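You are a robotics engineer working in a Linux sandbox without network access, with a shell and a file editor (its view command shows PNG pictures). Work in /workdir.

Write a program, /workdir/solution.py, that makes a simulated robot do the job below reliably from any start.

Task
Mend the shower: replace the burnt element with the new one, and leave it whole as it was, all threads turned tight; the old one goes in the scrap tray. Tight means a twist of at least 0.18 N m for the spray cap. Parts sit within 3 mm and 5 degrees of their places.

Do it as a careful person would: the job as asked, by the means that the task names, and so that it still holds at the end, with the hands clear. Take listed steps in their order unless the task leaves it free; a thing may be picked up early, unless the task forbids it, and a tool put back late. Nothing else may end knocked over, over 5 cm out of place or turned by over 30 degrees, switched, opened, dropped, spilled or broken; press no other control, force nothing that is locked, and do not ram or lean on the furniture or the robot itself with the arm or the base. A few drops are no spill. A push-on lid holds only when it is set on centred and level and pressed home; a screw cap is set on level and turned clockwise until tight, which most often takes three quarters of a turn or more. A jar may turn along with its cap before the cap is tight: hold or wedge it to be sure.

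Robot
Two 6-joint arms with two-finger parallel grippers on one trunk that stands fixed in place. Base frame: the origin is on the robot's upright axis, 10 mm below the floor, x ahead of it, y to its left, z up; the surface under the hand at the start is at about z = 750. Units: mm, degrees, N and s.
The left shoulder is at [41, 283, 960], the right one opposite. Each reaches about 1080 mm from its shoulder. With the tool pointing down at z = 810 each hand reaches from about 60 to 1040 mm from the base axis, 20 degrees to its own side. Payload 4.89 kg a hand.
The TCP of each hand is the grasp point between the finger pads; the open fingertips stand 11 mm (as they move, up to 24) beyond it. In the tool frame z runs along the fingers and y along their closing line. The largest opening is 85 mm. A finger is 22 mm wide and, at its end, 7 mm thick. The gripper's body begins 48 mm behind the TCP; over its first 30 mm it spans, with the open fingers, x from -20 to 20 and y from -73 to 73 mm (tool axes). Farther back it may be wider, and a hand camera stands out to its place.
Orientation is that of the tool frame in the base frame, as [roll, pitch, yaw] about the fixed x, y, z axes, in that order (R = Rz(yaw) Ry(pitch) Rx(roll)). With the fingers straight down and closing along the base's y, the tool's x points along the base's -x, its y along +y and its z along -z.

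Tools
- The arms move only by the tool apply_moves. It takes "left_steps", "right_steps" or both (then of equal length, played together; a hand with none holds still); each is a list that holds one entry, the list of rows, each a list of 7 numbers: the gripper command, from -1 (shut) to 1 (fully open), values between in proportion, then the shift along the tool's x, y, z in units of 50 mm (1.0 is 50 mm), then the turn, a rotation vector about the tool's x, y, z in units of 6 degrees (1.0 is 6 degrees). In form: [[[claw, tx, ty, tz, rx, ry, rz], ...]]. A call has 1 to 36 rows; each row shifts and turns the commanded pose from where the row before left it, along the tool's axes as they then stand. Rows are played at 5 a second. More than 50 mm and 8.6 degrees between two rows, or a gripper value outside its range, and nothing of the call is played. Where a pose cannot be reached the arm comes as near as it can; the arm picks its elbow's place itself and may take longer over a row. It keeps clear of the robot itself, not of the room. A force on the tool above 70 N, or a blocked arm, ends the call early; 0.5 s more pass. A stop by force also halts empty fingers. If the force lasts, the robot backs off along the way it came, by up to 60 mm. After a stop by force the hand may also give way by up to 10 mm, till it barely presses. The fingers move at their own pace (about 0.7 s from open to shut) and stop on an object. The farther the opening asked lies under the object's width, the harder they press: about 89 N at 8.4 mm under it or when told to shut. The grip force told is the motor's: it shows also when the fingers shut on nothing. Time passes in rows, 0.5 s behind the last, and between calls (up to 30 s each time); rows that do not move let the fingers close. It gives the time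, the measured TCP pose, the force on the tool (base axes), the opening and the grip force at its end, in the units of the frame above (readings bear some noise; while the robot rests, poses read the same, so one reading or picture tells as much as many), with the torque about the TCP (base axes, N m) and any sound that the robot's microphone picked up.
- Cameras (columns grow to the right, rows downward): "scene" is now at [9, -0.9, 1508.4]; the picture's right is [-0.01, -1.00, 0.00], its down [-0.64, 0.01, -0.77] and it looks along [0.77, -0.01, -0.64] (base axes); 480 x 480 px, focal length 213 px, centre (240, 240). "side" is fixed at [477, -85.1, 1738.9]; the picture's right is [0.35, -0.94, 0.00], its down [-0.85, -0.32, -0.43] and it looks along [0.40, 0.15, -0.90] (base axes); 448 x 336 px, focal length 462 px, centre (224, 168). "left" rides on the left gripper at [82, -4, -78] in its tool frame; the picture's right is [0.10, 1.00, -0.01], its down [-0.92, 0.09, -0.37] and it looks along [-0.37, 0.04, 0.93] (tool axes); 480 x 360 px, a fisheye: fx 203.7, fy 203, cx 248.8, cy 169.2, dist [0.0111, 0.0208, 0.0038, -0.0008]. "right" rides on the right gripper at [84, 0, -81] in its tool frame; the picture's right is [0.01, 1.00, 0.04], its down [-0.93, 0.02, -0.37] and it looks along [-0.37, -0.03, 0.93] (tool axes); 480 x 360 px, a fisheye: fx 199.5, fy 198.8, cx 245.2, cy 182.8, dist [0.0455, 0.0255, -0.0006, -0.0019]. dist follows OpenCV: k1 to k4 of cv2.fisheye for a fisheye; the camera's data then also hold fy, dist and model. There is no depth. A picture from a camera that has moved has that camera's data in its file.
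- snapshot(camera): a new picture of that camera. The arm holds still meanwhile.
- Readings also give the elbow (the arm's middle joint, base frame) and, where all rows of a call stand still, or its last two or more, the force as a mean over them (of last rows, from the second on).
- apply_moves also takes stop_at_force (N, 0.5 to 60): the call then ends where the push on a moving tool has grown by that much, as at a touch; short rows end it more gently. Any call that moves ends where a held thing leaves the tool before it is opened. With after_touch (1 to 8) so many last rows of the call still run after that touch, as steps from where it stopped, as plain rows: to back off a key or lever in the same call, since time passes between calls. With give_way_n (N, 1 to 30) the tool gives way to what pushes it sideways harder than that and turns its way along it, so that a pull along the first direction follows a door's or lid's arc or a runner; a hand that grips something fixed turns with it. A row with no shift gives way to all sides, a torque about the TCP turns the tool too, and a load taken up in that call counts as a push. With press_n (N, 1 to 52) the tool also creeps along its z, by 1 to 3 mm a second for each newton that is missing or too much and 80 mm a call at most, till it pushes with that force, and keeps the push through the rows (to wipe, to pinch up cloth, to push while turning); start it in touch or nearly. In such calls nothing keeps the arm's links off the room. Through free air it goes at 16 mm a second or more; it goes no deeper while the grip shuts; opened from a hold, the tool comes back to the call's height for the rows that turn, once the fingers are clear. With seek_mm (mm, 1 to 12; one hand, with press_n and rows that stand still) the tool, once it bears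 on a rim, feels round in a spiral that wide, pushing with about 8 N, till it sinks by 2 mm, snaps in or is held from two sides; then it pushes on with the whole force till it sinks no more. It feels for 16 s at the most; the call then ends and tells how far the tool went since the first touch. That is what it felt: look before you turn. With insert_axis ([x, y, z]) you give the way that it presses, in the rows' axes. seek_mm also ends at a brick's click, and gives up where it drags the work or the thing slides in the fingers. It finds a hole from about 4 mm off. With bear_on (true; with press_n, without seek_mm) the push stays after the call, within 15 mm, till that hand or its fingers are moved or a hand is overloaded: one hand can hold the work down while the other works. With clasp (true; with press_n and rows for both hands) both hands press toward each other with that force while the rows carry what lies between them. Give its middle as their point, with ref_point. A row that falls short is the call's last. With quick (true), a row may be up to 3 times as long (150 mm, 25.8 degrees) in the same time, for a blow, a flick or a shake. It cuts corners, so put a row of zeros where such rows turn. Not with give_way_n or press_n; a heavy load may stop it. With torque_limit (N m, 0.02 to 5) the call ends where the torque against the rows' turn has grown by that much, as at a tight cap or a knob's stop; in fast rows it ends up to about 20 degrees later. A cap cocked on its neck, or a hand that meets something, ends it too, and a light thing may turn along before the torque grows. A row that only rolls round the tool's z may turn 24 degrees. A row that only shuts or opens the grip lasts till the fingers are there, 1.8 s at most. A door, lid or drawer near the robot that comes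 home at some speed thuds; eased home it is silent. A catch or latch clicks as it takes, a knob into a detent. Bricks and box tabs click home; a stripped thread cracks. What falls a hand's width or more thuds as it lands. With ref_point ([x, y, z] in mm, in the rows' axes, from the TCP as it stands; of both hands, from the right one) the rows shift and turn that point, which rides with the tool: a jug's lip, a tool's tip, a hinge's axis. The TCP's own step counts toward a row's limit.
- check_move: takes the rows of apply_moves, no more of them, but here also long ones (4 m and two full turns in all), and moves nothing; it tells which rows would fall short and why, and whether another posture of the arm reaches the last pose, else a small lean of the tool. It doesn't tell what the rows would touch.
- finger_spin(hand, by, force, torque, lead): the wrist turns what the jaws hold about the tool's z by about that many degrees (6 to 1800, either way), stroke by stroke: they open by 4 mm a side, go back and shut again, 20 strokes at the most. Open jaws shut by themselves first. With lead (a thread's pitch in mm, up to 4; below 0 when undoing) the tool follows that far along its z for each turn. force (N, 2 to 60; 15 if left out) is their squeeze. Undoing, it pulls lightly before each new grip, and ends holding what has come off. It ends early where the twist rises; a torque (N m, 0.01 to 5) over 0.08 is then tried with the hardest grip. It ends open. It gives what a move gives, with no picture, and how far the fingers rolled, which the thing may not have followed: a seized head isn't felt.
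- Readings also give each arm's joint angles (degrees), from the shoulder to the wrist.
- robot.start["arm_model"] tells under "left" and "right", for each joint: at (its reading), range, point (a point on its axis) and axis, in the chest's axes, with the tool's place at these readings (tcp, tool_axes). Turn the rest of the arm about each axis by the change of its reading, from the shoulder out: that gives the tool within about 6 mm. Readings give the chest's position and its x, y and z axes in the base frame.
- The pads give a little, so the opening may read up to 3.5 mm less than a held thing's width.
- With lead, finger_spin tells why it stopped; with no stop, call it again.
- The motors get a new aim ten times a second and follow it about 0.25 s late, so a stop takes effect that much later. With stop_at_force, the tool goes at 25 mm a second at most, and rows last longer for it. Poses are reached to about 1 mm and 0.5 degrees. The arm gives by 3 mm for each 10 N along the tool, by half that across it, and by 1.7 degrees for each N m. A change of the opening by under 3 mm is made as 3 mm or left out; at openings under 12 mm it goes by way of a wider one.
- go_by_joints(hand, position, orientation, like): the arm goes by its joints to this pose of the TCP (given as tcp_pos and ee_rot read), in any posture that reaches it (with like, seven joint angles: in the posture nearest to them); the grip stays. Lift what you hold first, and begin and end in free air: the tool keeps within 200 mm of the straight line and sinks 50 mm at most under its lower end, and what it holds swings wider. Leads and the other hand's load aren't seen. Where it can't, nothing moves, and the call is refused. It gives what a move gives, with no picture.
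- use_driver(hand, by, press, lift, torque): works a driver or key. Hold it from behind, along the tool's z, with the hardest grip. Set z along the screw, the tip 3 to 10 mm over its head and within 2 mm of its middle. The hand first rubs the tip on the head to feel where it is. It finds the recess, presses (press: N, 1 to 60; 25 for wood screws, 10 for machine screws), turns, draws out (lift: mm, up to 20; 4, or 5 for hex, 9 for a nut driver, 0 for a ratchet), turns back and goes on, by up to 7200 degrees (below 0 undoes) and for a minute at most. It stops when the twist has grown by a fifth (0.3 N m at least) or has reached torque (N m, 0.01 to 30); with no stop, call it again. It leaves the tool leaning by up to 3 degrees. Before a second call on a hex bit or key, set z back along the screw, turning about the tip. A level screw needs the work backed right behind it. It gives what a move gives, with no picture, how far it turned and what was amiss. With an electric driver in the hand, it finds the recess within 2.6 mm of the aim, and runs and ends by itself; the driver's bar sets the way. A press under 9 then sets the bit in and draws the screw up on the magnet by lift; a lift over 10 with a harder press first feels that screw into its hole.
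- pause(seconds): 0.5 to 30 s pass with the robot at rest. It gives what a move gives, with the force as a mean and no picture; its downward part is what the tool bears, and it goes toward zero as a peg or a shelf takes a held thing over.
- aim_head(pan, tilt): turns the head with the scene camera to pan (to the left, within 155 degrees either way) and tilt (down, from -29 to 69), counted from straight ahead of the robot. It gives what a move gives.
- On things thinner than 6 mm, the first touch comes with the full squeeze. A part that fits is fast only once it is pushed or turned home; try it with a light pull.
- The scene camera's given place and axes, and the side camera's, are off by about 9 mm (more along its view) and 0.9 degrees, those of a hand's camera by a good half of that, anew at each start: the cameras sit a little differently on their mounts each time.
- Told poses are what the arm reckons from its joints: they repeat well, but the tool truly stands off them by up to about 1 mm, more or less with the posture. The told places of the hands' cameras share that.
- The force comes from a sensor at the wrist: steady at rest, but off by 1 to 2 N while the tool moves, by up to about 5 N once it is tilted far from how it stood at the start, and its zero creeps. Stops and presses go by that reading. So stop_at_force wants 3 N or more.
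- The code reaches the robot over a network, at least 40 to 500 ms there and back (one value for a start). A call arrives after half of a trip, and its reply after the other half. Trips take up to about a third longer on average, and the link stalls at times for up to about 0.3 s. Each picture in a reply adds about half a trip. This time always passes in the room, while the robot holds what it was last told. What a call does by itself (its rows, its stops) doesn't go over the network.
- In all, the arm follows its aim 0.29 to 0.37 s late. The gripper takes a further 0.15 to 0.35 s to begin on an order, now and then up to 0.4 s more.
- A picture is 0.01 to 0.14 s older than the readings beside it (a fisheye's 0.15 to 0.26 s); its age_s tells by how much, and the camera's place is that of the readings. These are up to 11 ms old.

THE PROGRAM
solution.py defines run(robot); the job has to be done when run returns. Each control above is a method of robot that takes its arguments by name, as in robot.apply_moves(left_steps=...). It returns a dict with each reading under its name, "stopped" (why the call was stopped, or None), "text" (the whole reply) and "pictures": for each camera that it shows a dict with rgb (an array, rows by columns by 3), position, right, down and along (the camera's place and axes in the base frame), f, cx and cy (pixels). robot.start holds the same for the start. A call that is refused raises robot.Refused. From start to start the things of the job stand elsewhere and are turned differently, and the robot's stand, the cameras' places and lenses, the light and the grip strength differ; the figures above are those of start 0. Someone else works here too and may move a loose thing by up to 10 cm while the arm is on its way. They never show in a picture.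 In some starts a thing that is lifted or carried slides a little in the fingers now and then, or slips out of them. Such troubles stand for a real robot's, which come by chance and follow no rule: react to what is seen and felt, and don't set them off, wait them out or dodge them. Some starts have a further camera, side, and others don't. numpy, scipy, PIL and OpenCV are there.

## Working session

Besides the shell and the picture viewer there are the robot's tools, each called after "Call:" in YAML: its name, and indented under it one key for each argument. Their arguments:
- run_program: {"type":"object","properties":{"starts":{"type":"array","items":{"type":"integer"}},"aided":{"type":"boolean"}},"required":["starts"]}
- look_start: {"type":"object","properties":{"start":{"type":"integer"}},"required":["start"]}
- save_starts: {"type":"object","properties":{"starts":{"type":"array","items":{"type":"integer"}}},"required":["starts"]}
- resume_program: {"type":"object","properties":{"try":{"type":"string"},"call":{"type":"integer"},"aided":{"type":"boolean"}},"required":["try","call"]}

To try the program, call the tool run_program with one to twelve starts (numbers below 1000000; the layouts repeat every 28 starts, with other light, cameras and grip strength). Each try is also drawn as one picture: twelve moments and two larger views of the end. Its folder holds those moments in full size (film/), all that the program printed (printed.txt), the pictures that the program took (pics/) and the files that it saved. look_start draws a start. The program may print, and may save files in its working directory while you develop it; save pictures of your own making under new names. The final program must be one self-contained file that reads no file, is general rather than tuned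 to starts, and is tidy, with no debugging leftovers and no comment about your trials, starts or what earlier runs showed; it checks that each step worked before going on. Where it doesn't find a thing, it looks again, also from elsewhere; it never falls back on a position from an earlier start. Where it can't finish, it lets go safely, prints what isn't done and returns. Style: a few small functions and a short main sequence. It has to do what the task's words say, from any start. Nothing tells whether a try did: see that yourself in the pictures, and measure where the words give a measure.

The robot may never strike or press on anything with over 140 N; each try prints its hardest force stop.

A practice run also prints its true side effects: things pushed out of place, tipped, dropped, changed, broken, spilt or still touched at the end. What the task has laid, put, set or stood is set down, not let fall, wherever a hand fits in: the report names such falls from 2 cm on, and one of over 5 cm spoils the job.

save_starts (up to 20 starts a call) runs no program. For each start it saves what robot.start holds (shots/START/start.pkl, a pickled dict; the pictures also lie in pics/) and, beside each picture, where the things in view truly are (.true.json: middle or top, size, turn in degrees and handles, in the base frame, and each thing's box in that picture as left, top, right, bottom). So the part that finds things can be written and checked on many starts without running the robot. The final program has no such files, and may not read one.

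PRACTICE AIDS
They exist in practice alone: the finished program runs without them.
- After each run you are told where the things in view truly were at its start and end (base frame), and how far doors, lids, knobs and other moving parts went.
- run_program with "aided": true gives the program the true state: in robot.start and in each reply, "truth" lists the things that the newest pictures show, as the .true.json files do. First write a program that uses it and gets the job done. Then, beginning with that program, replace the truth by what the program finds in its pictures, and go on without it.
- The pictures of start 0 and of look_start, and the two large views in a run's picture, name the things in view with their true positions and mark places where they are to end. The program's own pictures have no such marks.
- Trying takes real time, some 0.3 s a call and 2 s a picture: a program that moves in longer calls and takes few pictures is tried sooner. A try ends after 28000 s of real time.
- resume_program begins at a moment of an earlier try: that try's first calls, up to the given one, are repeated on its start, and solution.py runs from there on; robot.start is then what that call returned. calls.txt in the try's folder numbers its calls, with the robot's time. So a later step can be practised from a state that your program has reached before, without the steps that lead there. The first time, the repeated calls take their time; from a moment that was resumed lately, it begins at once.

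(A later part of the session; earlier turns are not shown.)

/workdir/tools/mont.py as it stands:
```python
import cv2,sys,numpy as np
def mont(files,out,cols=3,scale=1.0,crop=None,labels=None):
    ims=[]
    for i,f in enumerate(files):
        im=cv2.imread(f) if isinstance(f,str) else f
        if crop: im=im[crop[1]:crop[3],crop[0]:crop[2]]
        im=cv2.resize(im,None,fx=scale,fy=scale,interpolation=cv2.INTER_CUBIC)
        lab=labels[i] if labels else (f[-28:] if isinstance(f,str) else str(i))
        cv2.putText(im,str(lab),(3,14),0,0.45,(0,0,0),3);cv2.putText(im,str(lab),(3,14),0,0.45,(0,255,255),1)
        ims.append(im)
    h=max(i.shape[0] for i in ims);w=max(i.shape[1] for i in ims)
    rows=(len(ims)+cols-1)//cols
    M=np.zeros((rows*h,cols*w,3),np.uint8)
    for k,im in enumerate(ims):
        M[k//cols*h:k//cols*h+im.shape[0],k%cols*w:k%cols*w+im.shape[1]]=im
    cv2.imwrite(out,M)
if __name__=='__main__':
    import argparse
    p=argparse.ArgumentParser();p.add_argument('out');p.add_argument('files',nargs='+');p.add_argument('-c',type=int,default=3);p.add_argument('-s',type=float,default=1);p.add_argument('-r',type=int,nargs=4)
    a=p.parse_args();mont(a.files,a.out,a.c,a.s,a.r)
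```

View /workdir/v/a.png

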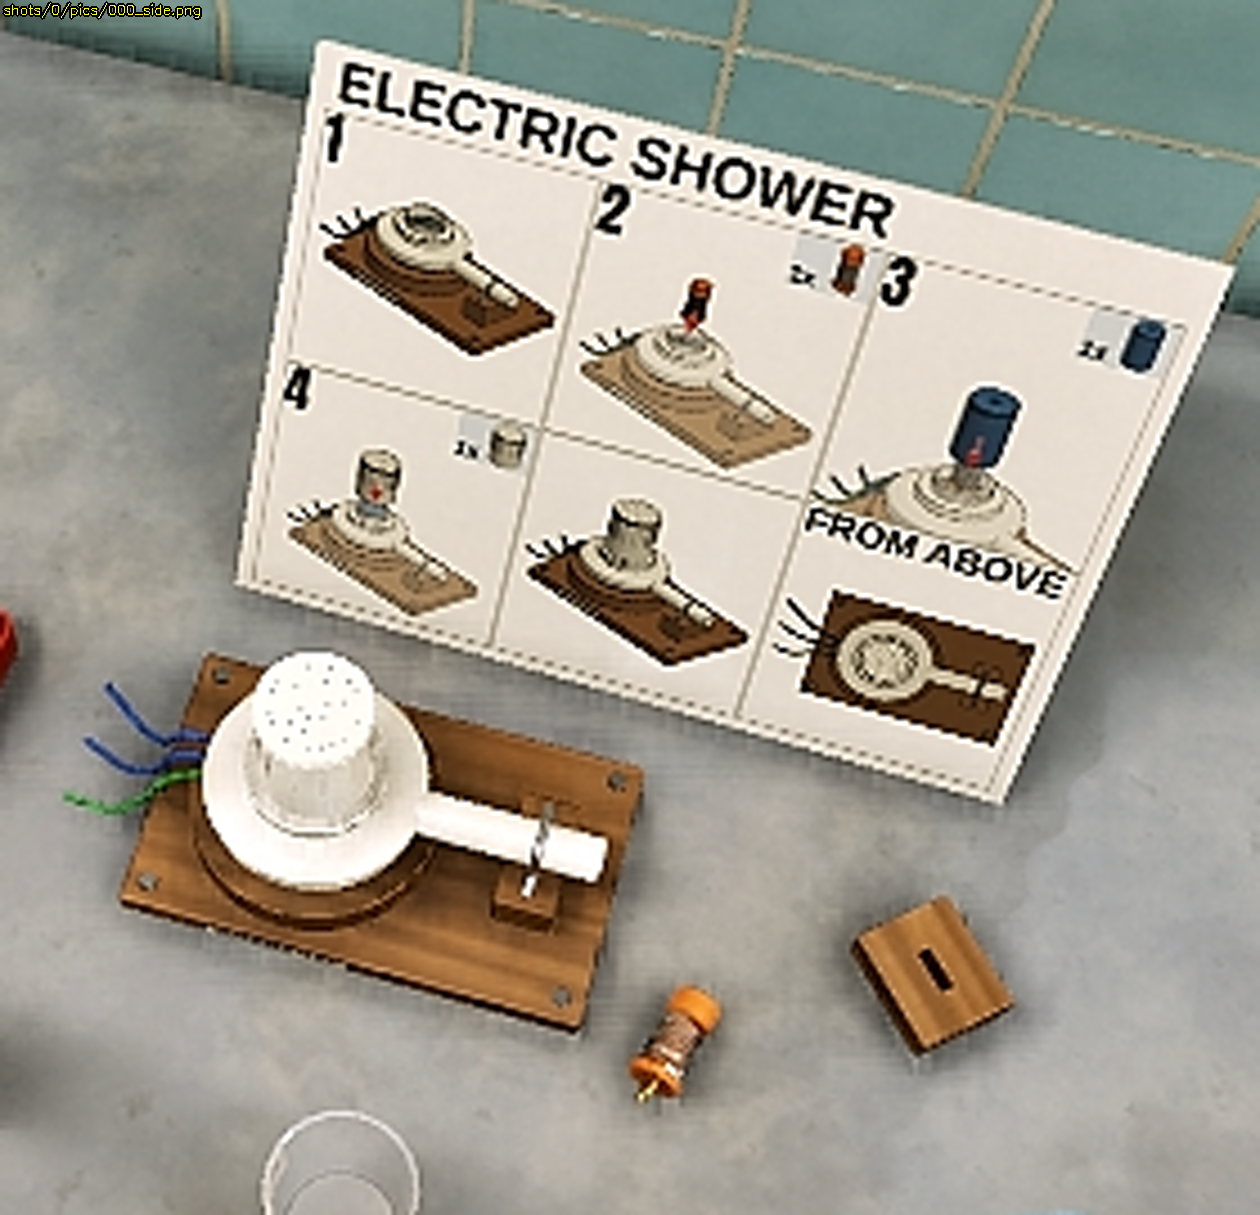

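View /workdir/v/b.png

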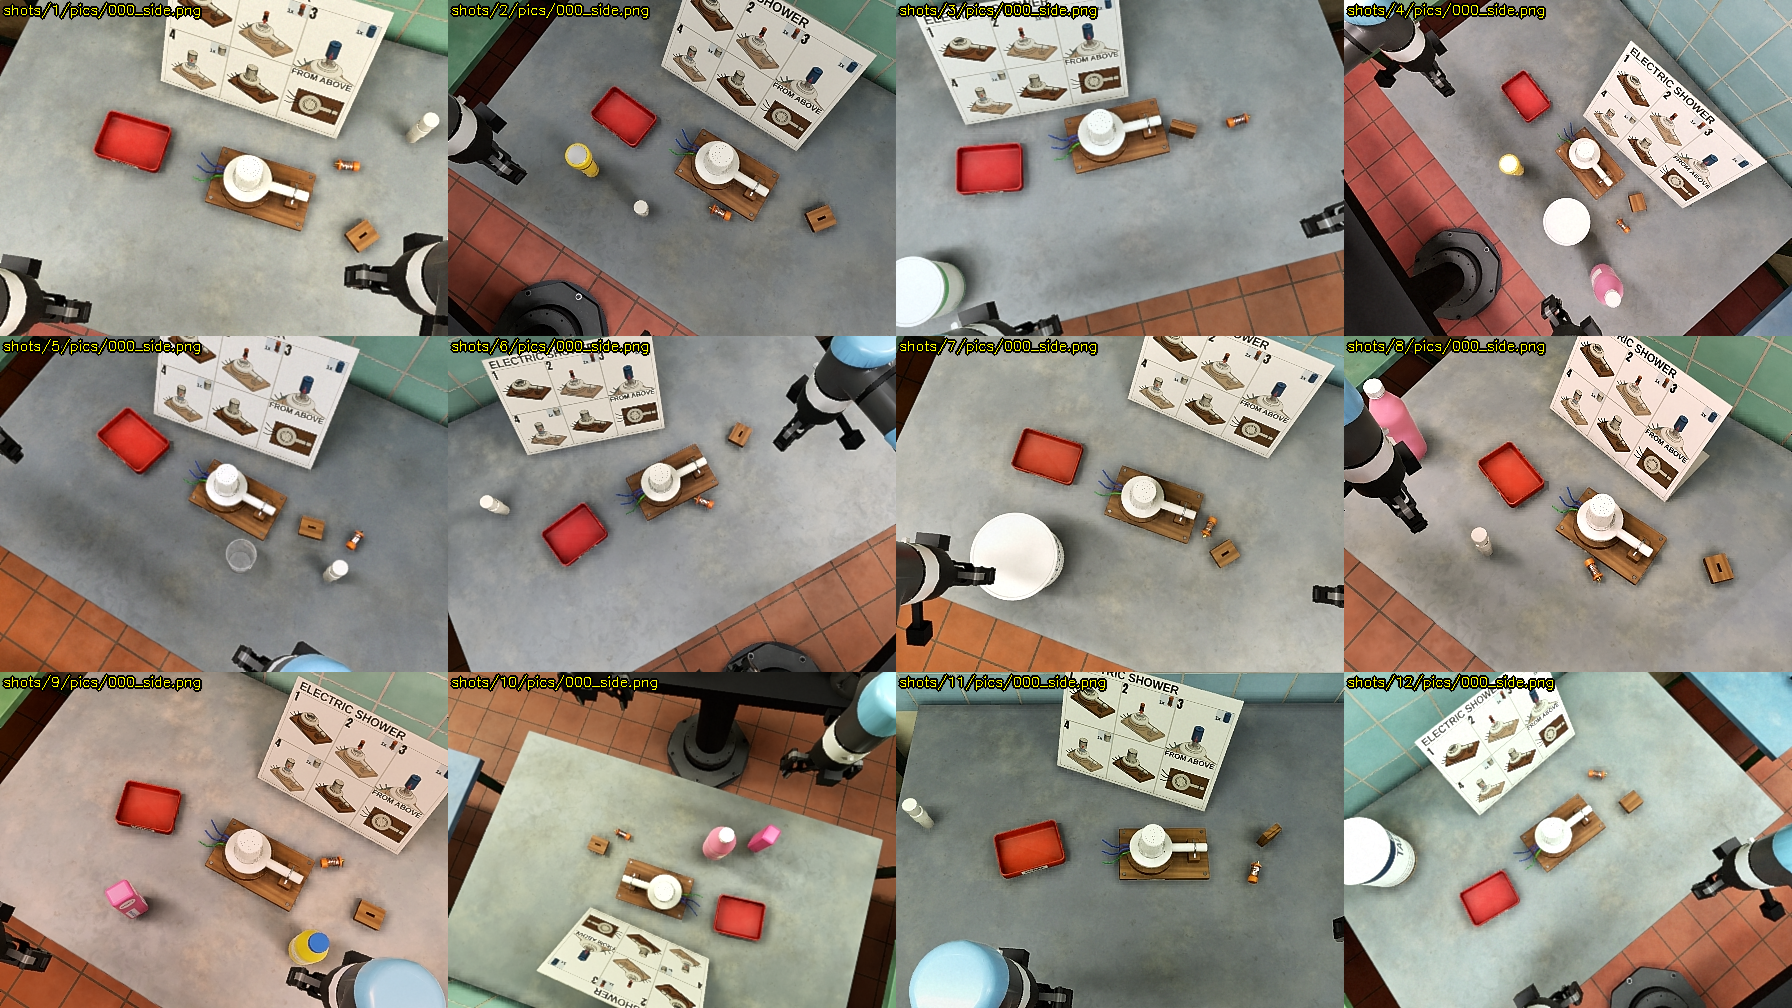

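```bash
cd /workdir; python3 tools/mont.py v/b.png shots/{13,14,15,16,17,18,19,20,21,22,23,24,25,26,27}/pics/000_side.png -c 4; python3 tools/mont.py v/a.png shots/{1,2,3,4,7,8,9,10,16,17,20,24}/pics/000_scene.png -c 3 -s 1.6 -r 40 120 440 360
```

```text
(no output)
```

View /workdir/v/b.png

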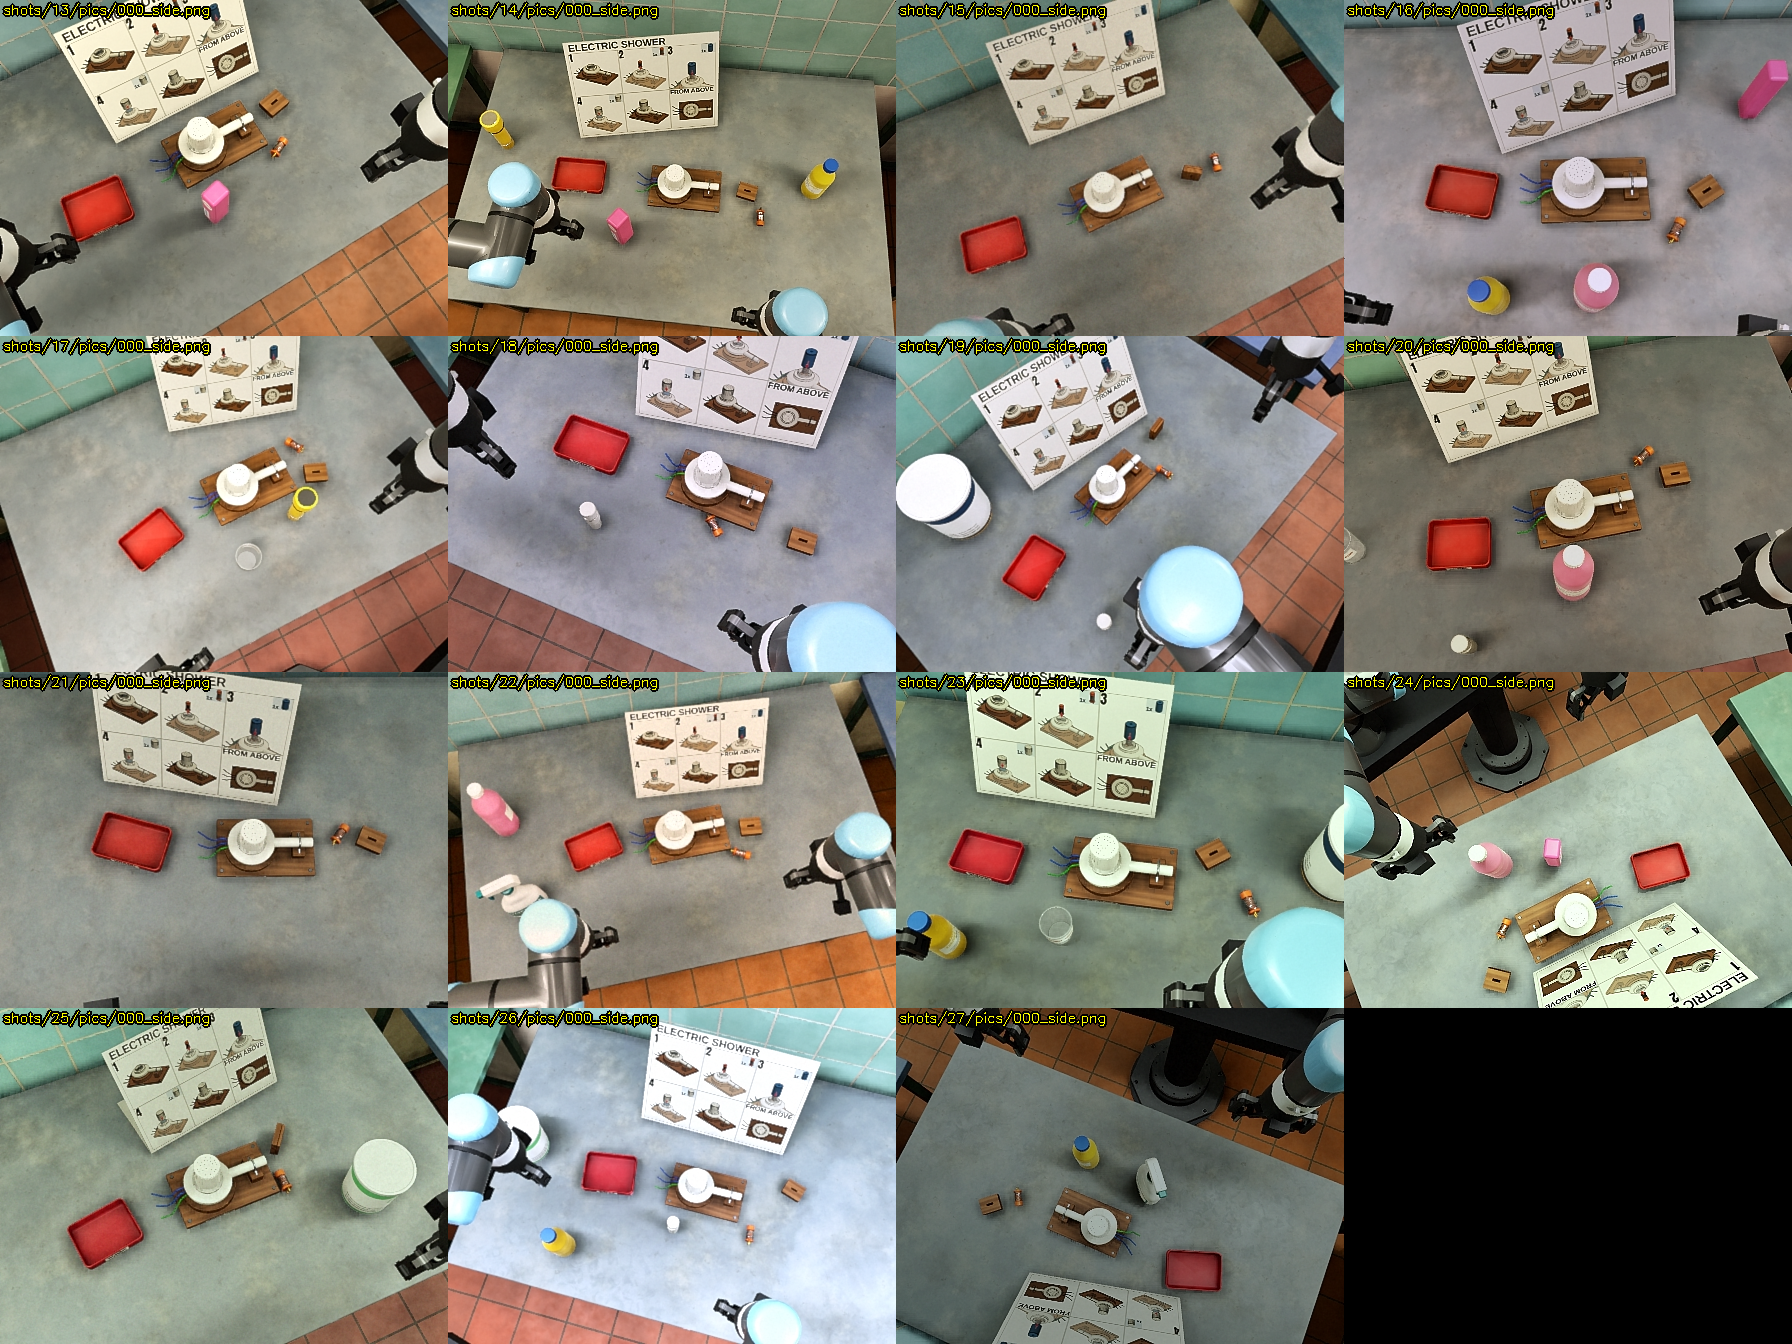

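View /workdir/v/a.png

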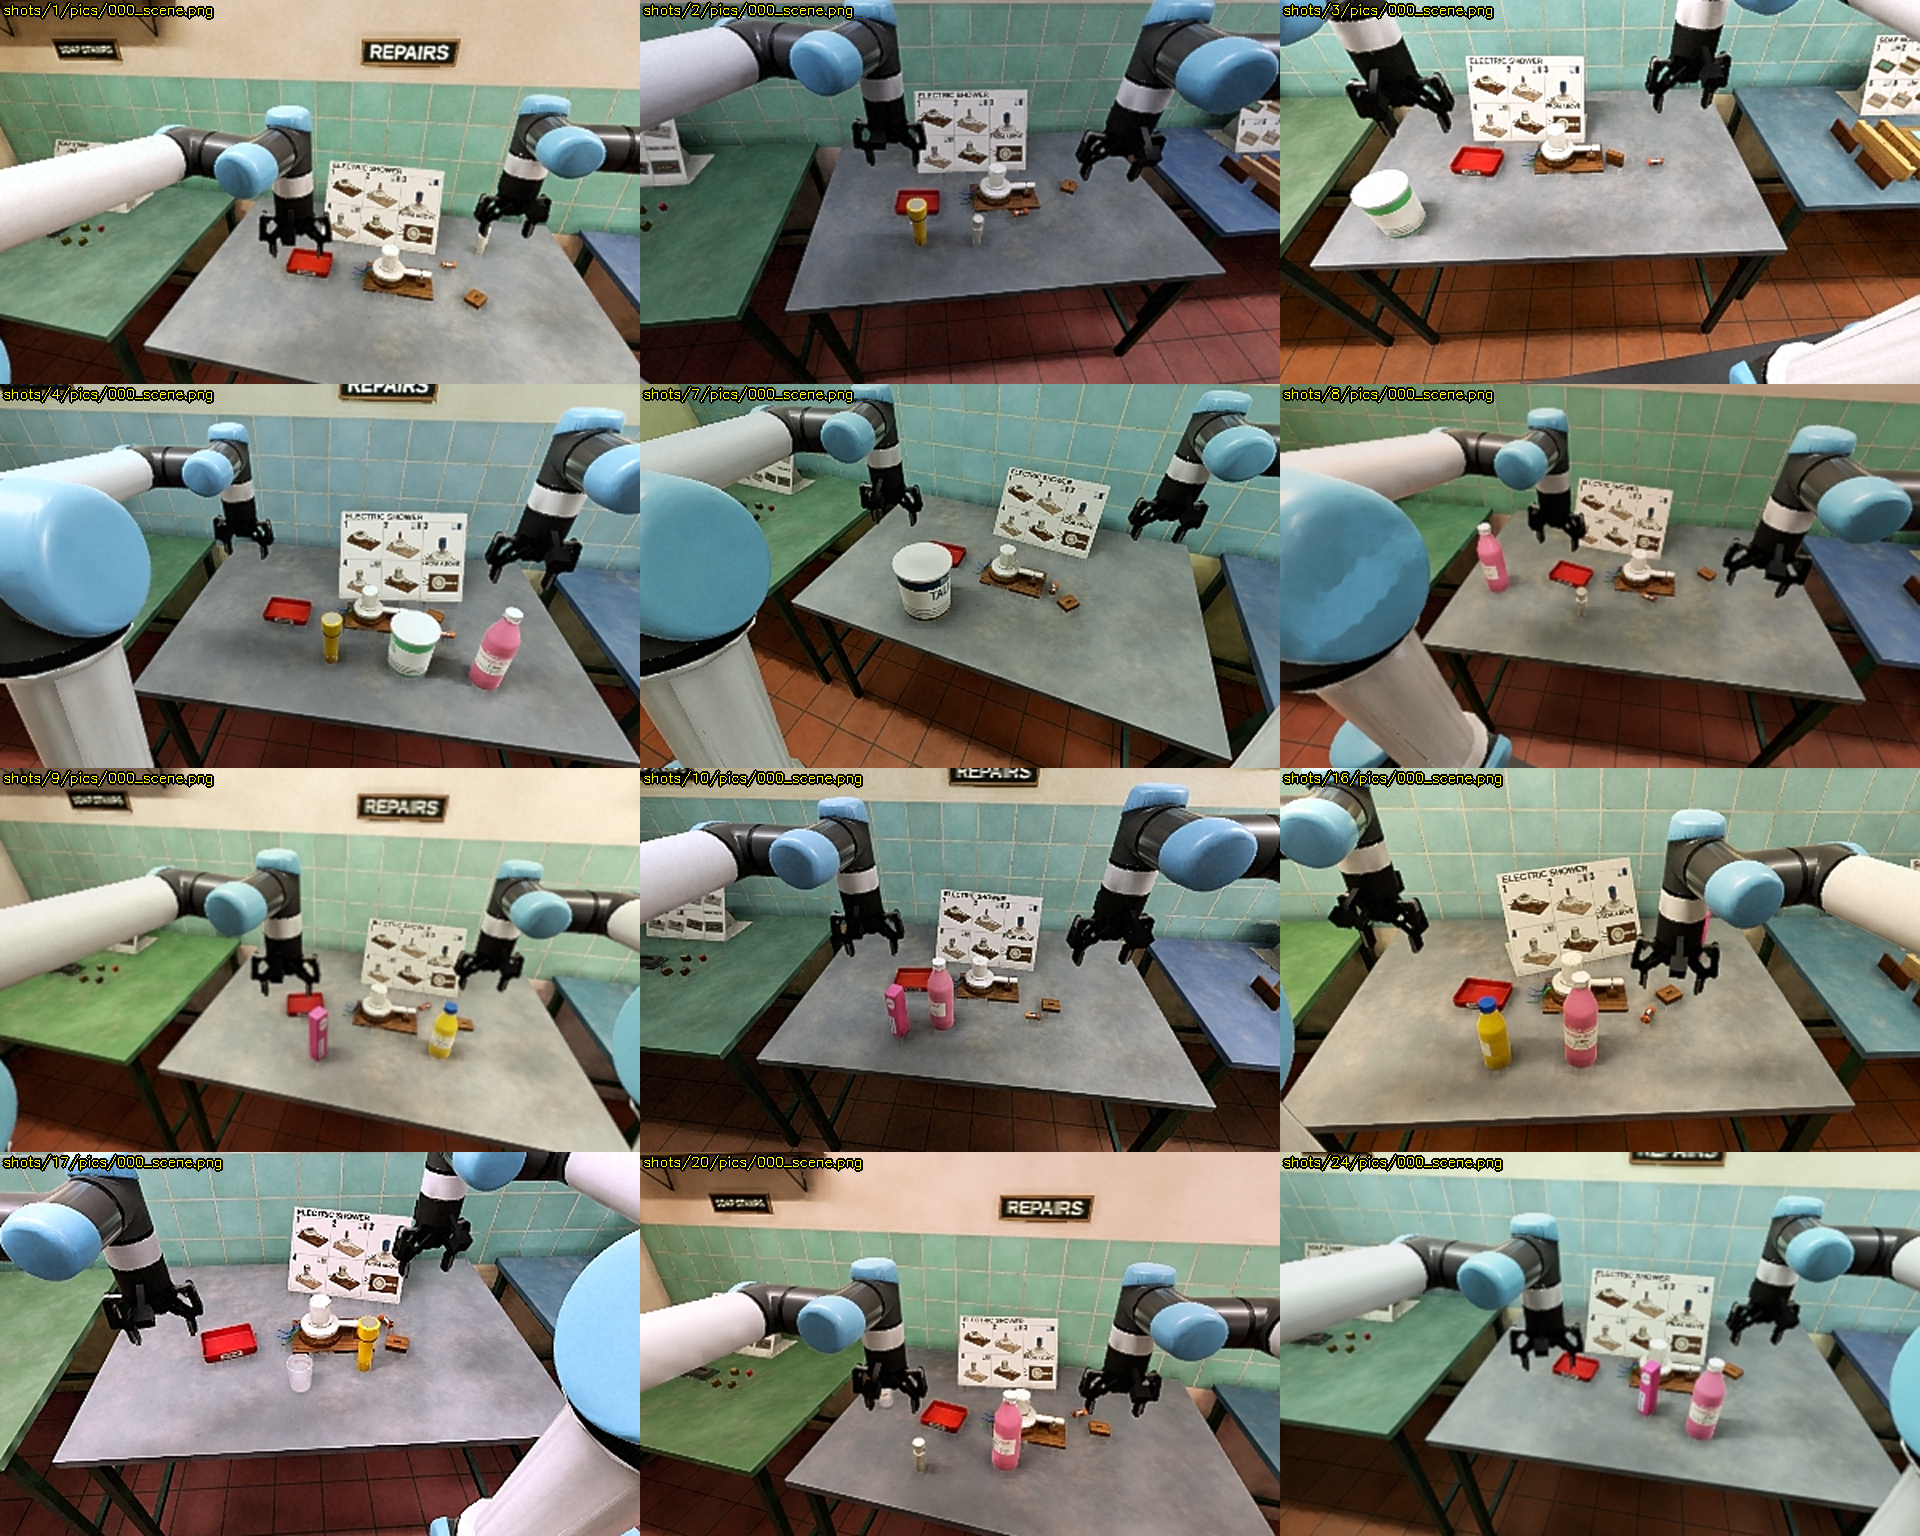

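```bash
cd /workdir; mkdir -p exp; cat > exp/lib0.py <<'E'
import numpy as np, cv2, pickle, json, time
from scipy.spatial.transform import Rotation as Rot

def unit(v):
    v=np.asarray(v,float); return v/np.linalg.norm(v)
def rot(axis,deg): return Rot.from_rotvec(unit(axis)*np.radians(deg)).as_matrix()
X,Y,Z=np.eye(3)
def down(yaw=0.): return rot(Z,yaw)@np.diag([-1.,1,-1])

class Hand:
    def __init__(s,robot,name):
        s.robot=robot; s.name=name; s.claw=1.; s.truth={}; s.read(robot.start)
        if s.width<83: s.claw=-1. if s.grip>5 else s.width/42.5-1
    def read(s,r):
        n=s.name; s.last=r
        s.p=np.array(r[n+'_tcp_pos']); s.R=Rot.from_euler('xyz',r[n+'_ee_rot'],degrees=True).as_matrix()
        s.F=np.array(r[n+'_contact_force']); s.T=np.array(r[n+'_torque']); s.width=r[n+'_gripper_width']; s.grip=r[n+'_grasp_force']; s.q=r[n+'_joint angles']
        t=r.get('truth')
        if t:
            if isinstance(t,dict): t=t.get('things',[])
            for x in t: s.truth[x['name']]=x
        return r
    def show(s,tag=''):
        r=s.last
        extra=[l for l in r['text'].split('\n') if not l.startswith(('left_','right_','chest','head','time_s'))]
        print(f"{tag} t={r['time_s']} p={s.p} rot={r[s.name+'_ee_rot']} F={s.F} T={s.T} w={s.width} g={s.grip} q={s.q} stop={r['stopped']} pics={list(r.get('pictures',{}))}",extra)
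    def rows(s,p,R=None,step=40,turn=8,claw=None):
        R=s.R if R is None else R; p=np.asarray(p,float)
        rv=Rot.from_matrix(s.R.T@R).as_rotvec()
        n=max(1,int(np.ceil(max(np.linalg.norm(p-s.p)/step,np.degrees(np.linalg.norm(rv))/turn))))
        if claw is not None: s.claw=claw
        out=[];Rc=s.R
        for i in range(n):
            out.append([s.claw,*(Rc.T@(p-s.p)/n/50),*(np.degrees(rv)/n/6)]); Rc=Rc@Rot.from_rotvec(rv/n).as_matrix()
        return [[float(v) for v in r] for r in out]
    def play(s,rows,**k):
        for i in range(0,len(rows),36):
            r=s.read(s.robot.apply_moves(**{s.name+'_steps':[rows[i:i+36]]},**k))
            if r['stopped']: break
        return r
    def go(s,p,R=None,step=40,turn=8,claw=None,rest=0,**k):
        rows=s.rows(p,R,step,turn,claw)
        r=s.play(rows+[[s.claw,0,0,0,0,0,0]]*rest,**k); s.show(f'go {np.round(p,1)}'); return r
    def jaw(s,w,n=1):
        s.claw=float(np.clip(w/42.5-1,-1,1)); r=s.play([[s.claw,0,0,0,0,0,0]]*n); s.show(f'jaw {w}'); return r
    def snap(s,cam=None):
        r=s.robot.snapshot(camera=cam or s.name)
        t=r.get('truth')
        if t:
            if isinstance(t,dict): t=t.get('things',[])
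            for x in t: s.truth[x['name']]=x
        return r['pictures'][cam or s.name]
E
cat > exp/e1.py <<'E'
def run(robot):
    R=Hand(robot,'right'); L=Hand(robot,'left')
    print(robot.start.get('truth'))
    print([m for m in dir(robot) if not m.startswith('_')])
    cap=np.array(R.truth['spray cap']['centre']); el=np.array(R.truth['new element']['centre']); top=R.truth['spray cap']['foot_top_z'][1]
    r=R.go(el+[0,0,200],down()); print(r['text']); print(list(r))
    r=robot.snapshot(camera='right'); print(r['text'],list(r))
    R.go(el+[0,0,70],down()); R.snap()
    R.go(el+[20,0,35],down()); R.snap()
    R.go(el+[0,0,35],down(90)); R.snap()
    R.go(el+[0,0,35],down(-90)); R.snap()
    R.go(el+[0,0,220],down())
    R.go([cap[0],cap[1],top+100],down()); R.snap()
    R.go([cap[0],cap[1],top+30],down()); R.snap()
    R.go([cap[0],cap[1],top-15],down(),step=15); R.snap()
    r=R.read(robot.finger_spin(hand='right',by=-1080,force=30,torque=1.0,lead=-3)); R.show('spin')
    R.snap(); R.snap('side'); print(R.truth)
E
cat exp/lib0.py exp/e1.py > solution.py
```

```text
(no output)
```

Call:
run_program:
  starts: [3]
  aided: true

```text
start 3: the program ran to its end; ended at 97 s after 20 calls; force stops 0; side effects: the hand isn't clear of es cap; picture: runs/003_start3/film.png
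truly, at the start (base frame, mm): new element middle [780.0, -316.0, 759.0], turned 86.0 degrees; spray cap middle [852.0, 10.0, 851.0], turned -96.0 degrees; scrap top [870.0, 285.0, 751.0], turned -106.0 degrees; hair cream tub middle [647.0, 473.0, 822.0], turned 177.0 degrees
truly, at the end (base frame, mm): new element middle [780.0, -316.0, 759.0], turned 86.0 degrees; spray cap middle [852.0, 10.0, 856.0], turned -104.0 degrees; scrap top [870.0, 285.0, 751.0], turned -106.0 degrees; wooden block middle [803.0, -177.0, 772.0], turned -127.0 degrees; leaflet middle [1060.0, 97.0, 875.0], turned -100.0 degrees; scrap tray middle [870.0, 285.0, 763.0], turned -106.0 degrees; hair cream tub middle [647.0, 473.0, 822.0], turned 177.0 degrees
rot=[-179.9, 0.0, 179.7] F=[ 0.2 -0.2 -0.2] T=[0.02 0.01 0.01] w=85.1 g=0.1 q=[-2.3, 33.5, 0.0, 70.3, 103.8, 90.1, -2.0] stop=None pics=[] ["right joints allow a turn about the tool's z of: [170.0, -170.0]"]
go [852.  10. 982.] t=19.9 p=[845.6 -15.  980.5] rot=[-179.9, 0.0, 179.9] F=[ 0.5  0.7 -0.7] T=[-0.1   0.05  0.01] w=85.1 g=0.1 q=[18.6, 70.2, 0.0, 2.2, 72.4, 90.1, 18.7] stop=None pics=[] ['right hand out of reach, approached as far as the arm can: row 9 (row 9: joint 3 at its end (1 is at the shoulder); short by 25.0 mm and 0.0 degrees)', "right joints allow a turn about the tool's z of: [150.0, -190.0]"]
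go [852.  10. 912.] t=21.2 p=[851.2  10.2 911.9] rot=[-179.9, 0.0, -179.6] F=[0.8 0.2 0.4] T=[-0.04  0.09  0.02] w=85.1 g=0.0 q=[20.0, 71.7, 0.0, 9.4, 81.1, 90.1, 19.6] stop=None pics=[] ["right joints allow a turn about the tool's z of: [150.0, -190.0]"]
go [852.  10. 867.] t=23.4 p=[852.   10.7 867.7] rot=[179.6, 0.1, 179.8] F=[ 0.6 -0.6 -0.4] T=[0.1  0.06 0.01] w=85.1 g=0.0 q=[19.9, 69.7, 0.0, 20.0, 89.9, 89.7, 20.1] stop=None pics=[] ["right joints allow a turn about the tool's z of: [150.0, -190.0]"]
spin t=97.1 p=[852.1  10.4 876. ] rot=[179.7, 0.5, -177.8] F=[ 0.5  0.3 -0.4] T=[-0.02  0.05  0.  ] w=67.7 g=0.1 q=[19.9, 69.1, 0.0, 20.2, 89.8, 89.9, 17.7] stop=the twist at the wrist rose to the torque asked for pics=[] ['fingers rolled: -718.0', 'strokes: 7', 'stopped: the twist at the wrist rose to the torque asked for']
{'new element': {'name': 'new element', 'centre': [780.0, -316.0, 759.0], 'size': [26.0, 26.0, 57.0], 'yaw': 86.0, 'tilt': 92, 'foot_top_z': [745.0, 773.0]}, 'spray cap': {'name': 'spray cap', 'centre': [852.0, 10.0, 856.0], 'size': [55.0, 55.0, 63.0], 'yaw': -104.0, 'tilt': 0, 'foot_top_z': [825.0, 887.0]}, 'scrap': {'name': 'scrap', 'top': [870.0, 285.0, 751.0], 'size': [145.0, 106.0], 'yaw': -106.0}, 'hair cream tub': {'name': 'hair cream tub', 'centre': [647.0, 473.0, 822.0], 'size': [134.0, 134.0, 151.0], 'yaw': 177.0, 'tilt': 0, 'foot_top_z': [747.0, 898.0]}, 'wooden block': {'name': 'wooden block', 'centre': [803.0, -177.0, 772.0], 'size': [60.0, 50.0, 20.0], 'yaw': -127.0, 'tilt': 90, 'foot_top_z': [747.0, 797.0]}, 'leaflet': {'name': 'leaflet', 'centre': [1060.0, 97.0, 875.0], 'size': [406.0, 186.0, 257.0], 'yaw': -100.0, 'tilt': 0, 'foot_top_z': [747.0, 1003.0]}, 'scrap tray': {'name': 'scrap tray', 'centre': [870.0, 285.0, 763.0], 'size':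 [151.0, 112.0, 32.0], 'yaw': -106.0, 'tilt': 0, 'foot_top_z': [747.0, 779.0]}}
```

```bash
cd /workdir; cd runs/003_start3; ls . pics; cat calls.txt; cat printed.txt | head -80; cd ../..; python3 tools/mont.py v/a.png runs/003_start3/pics/0{0[1-9],1,2}*.png -c 3 -s 1.3
```

```text
.:
calls.txt
film
film.png
pics
printed.txt
solution.py

pics:
000_left.json
000_left.png
000_right.json
000_right.png
000_scene.json
000_scene.png
000_side.json
000_side.png
002_right.json
002_right.png
004_right.json
004_right.png
007_right.json
007_right.png
009_right.json
009_right.png
012_right.json
012_right.png
016_right.json
016_right.png
018_right.json
018_right.png
021_right.json
021_right.png
024_right.json
024_right.png
025_side.json
025_side.png
1 2.6 s apply_moves
2 2.7 s snapshot
3 4.2 s apply_moves
4 4.2 s snapshot
5 5.3 s apply_moves
6 5.4 s snapshot
7 8.5 s apply_moves
8 8.5 s snapshot
9 11.4 s apply_moves
10 11.5 s snapshot
11 16.6 s apply_moves
12 19.9 s apply_moves
13 20.0 s snapshot
14 21.2 s apply_moves
15 21.2 s snapshot
16 23.4 s apply_moves
17 23.5 s snapshot
18 97.1 s finger_spin
19 97.1 s snapshot
20 97.2 s snapshot
[{'name': 'new element', 'centre': [780.0, -316.0, 759.0], 'size': [26.0, 26.0, 57.0], 'yaw': 86.0, 'tilt': 92, 'foot_top_z': [745.0, 773.0]}, {'name': 'spray cap', 'centre': [852.0, 10.0, 851.0], 'size': [55.0, 55.0, 63.0], 'yaw': -96.0, 'tilt': 0, 'foot_top_z': [820.0, 882.0]}, {'name': 'scrap', 'top': [870.0, 285.0, 751.0], 'size': [145.0, 106.0], 'yaw': -106.0}, {'name': 'hair cream tub', 'centre': [647.0, 473.0, 822.0], 'size': [134.0, 134.0, 151.0], 'yaw': 177.0, 'tilt': 0, 'foot_top_z': [747.0, 898.0]}]
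['Refused', 'start']
go [ 780. -316.  959.] t=2.6 p=[ 779.7 -316.7  958.6] rot=[180.0, -0.1, -180.0] F=[ 0.2 -0.3  0.1] T=[0.02 0.03 0.01] w=85.1 g=0.0 q=[-2.5, 34.2, 0.0, 72.2, 106.3, 90.0, -2.4] stop=None pics=[] ["right joints allow a turn about the tool's z of: [170.0, -170.0]"]
time_s: 2.6
left_tcp_pos: [505.2, 242.9, 1159.2]
left_ee_rot: [-179.9, -0.1, -179.9]
left_contact_force: [0.5, 0.1, -0.1]
left_torque: [-0.02, 0.08, 0.0]
left_gripper_width: 85.1
left_grasp_force: 0.1
left_joint angles: [5.4, -4.3, 0.0, 91.7, 87.4, 89.9, 5.4]
left_elbow: [28.1, 415.9, 1384.0]
right_tcp_pos: [779.7, -316.7, 958.6]
right_ee_rot: [180.0, -0.1, -180.0]
right_contact_force: [0.2, -0.3, 0.1]
right_torque: [0.02, 0.03, 0.01]
right_gripper_width: 85.1
right_grasp_force: 0.0
right_joint angles: [-2.5, 34.2, 0.0, 72.2, 106.3, 90.0, -2.4]
right_elbow: [299.0, -422.9, 1310.9]
right joints allow a turn about the tool's z of: [170.0, -170.0]
chest position: [0.1, -0.2, 960.0]
chest axes: [[1.0, 0.0001, 0.0], [-0.0001, 1.0, 0.0001], [0.0, -0.0001, 1.0]]
head pan, tilt: [-8.1, 47.5]
['stopped', 'text', 'time_s', 'left_tcp_pos', 'left_ee_rot', 'left_contact_force', 'left_torque', 'left_gripper_width', 'left_grasp_force', 'left_joint angles', 'left_elbow', 'right_tcp_pos', 'right_ee_rot', 'right_contact_force', 'right_torque', 'right_gripper_width', 'right_grasp_force', 'right_joint angles', 'right_elbow', "right joints allow a turn about the tool's z of", 'chest position', 'chest axes', 'head pan, tilt', 'truth', 'pictures']
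taken ['stopped', 'text', 'taken', 'truth', 'pictures']
go [ 780. -316.  829.] t=4.2 p=[ 779.9 -315.7  829.2] rot=[180.0, 0.0, -180.0] F=[ 0.   0.1 -0.5] T=[-0.01 -0.02  0.03] w=85.1 g=0.1 q=[-2.4, 41.6, 0.0, 80.2, 121.8, 90.0, -2.4] stop=None pics=[] ["right joints allow a turn about the tool's z of: [170.0, -170.0]"]
go [ 800. -316.  794.] t=5.3 p=[ 800.4 -315.8  794. ] rot=[180.0, -0.1, -180.0] F=[-0.4  0.3  0.2] T=[-0.04 -0.09  0.02] w=85.1 g=0.1 q=[-2.3, 46.6, 0.0, 76.8, 123.3, 90.0, -2.3] stop=None pics=[] ["right joints allow a turn about the tool's z of: [170.0, -170.0]"]
go [ 780. -316.  794.] t=8.5 p=[ 780.  -316.2  794.5] rot=[-179.6, 0.2, -89.9] F=[ 0.9  0.7 -0.4] T=[-0.09  0.11  0.02] w=85.1 g=0.0 q=[-2.5, 44.1, 0.0, 81.8, 126.3, 89.8, -92.5] stop=None pics=[] ["right joints allow a turn about the tool's z of: [260.0, -80.0]"]
go [ 780. -316.  794.] t=11.4 p=[ 780.5 -315.2  793.8] rot=[-179.9, -0.1, -6.8] F=[0.  0.  0.1] T=[-0.01  0.01  0.01] w=85.1 g=0.0 q=[-2.4, 44.3, 0.0, 81.4, 125.7, 89.9, -175.6] stop=None pics=[] ['right hand out of reach, approached as far as the arm can: row 11 (row 11: joint 6 at its end (1 is at the shoulder); short by 1.0 mm and 3.0 degrees)', "right joints allow a turn about the tool's z of: [350.0, 0.0]"]
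go [ 780. -316.  979.] t=16.6 p=[ 779.9 -314.9  978.8] rot=[-179.9, 0.0, 179.7] F=[ 0.2 -0.2 -0.2] T=[0.02 0.01 0.01] w=85.1 g=0.1 q=[-2.3, 33.5, 0.0, 70.3, 103.8, 90.1, -2.0] stop=None pics=[] ["right joints allow a turn about the tool's z of: [170.0, -170.0]"]
go [852.  10. 982.] t=19.9 p=[845.6 -15.  980.5] rot=[-179.9, 0.0, 179.9] F=[ 0.5  0.7 -0.7] T=[-0.1   0.05  0.01] w=85.1 g=0.1 q=[18.6, 70.2, 0.0, 2.2, 72.4, 90.1, 18.7] stop=None pics=[] ['right hand out of reach, approached as far as the arm can: row 9 (row 9: joint 3 at its end (1 is at the shoulder); short by 25.0 mm and 0.0 degrees)', "right joints allow a turn about the tool's z of: [150.0, -190.0]"]
go [852.  10. 912.] t=21.2 p=[851.2  10.2 911.9] rot=[-179.9, 0.0, -179.6] F=[0.8 0.2 0.4] T=[-0.04  0.09  0.02] w=85.1 g=0.0 q=[20.0, 71.7, 0.0, 9.4, 81.1, 90.1, 19.6] stop=None pics=[] ["right joints allow a turn about the tool's z of: [150.0, -190.0]"]
go [852.  10. 867.] t=23.4 p=[852.   10.7 867.7] rot=[179.6, 0.1, 179.8] F=[ 0.6 -0.6 -0.4] T=[0.1  0.06 0.01] w=85.1 g=0.0 q=[19.9, 69.7, 0.0, 20.0, 89.9, 89.7, 20.1] stop=None pics=[] ["right joints allow a turn about the tool's z of: [150.0, -190.0]"]
spin t=97.1 p=[852.1  10.4 876. ] rot=[179.7, 0.5, -177.8] F=[ 0.5  0.3 -0.4] T=[-0.02  0.05  0.  ] w=67.7 g=0.1 q=[19.9, 69.1, 0.0, 20.2, 89.8, 89.9, 17.7] stop=the twist at the wrist rose to the torque asked for pics=[] ['fingers rolled: -718.0', 'strokes: 7', 'stopped: the twist at the wrist rose to the torque asked for']
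{'new element': {'name': 'new element', 'centre': [780.0, -316.0, 759.0], 'size': [26.0, 26.0, 57.0], 'yaw': 86.0, 'tilt': 92, 'foot_top_z': [745.0, 773.0]}, 'spray cap': {'name': 'spray cap', 'centre': [852.0, 10.0, 856.0], 'size': [55.0, 55.0, 63.0], 'yaw': -104.0, 'tilt': 0, 'foot_top_z': [825.0, 887.0]}, 'scrap': {'name': 'scrap', 'top': [870.0, 285.0, 751.0], 'size': [145.0, 106.0], 'yaw': -106.0}, 'hair cream tub': {'name': 'hair cream tub', 'centre': [647.0, 473.0, 822.0], 'size': [134.0, 134.0, 151.0], 'yaw': 177.0, 'tilt': 0, 'foot_top_z': [747.0, 898.0]}, 'wooden block': {'name': 'wooden block', 'centre': [803.0, -177.0, 772.0], 'size': [60.0, 50.0, 20.0], 'yaw': -127.0, 'tilt': 90, 'foot_top_z': [747.0, 797.0]}, 'leaflet': {'name': 'leaflet', 'centre': [1060.0, 97.0, 875.0], 'size': [406.0, 186.0, 257.0], 'yaw': -100.0, 'tilt': 0, 'foot_top_z': [747.0, 1003.0]}, 'scrap tray': {'name': 'scrap tray', 'centre': [870.0, 285.0, 763.0], 'size': [151.0, 112.0, 32.0], 'yaw': -106.0, 'tilt': 0, 'foot_top_z': [747.0, 779.0]}}
```

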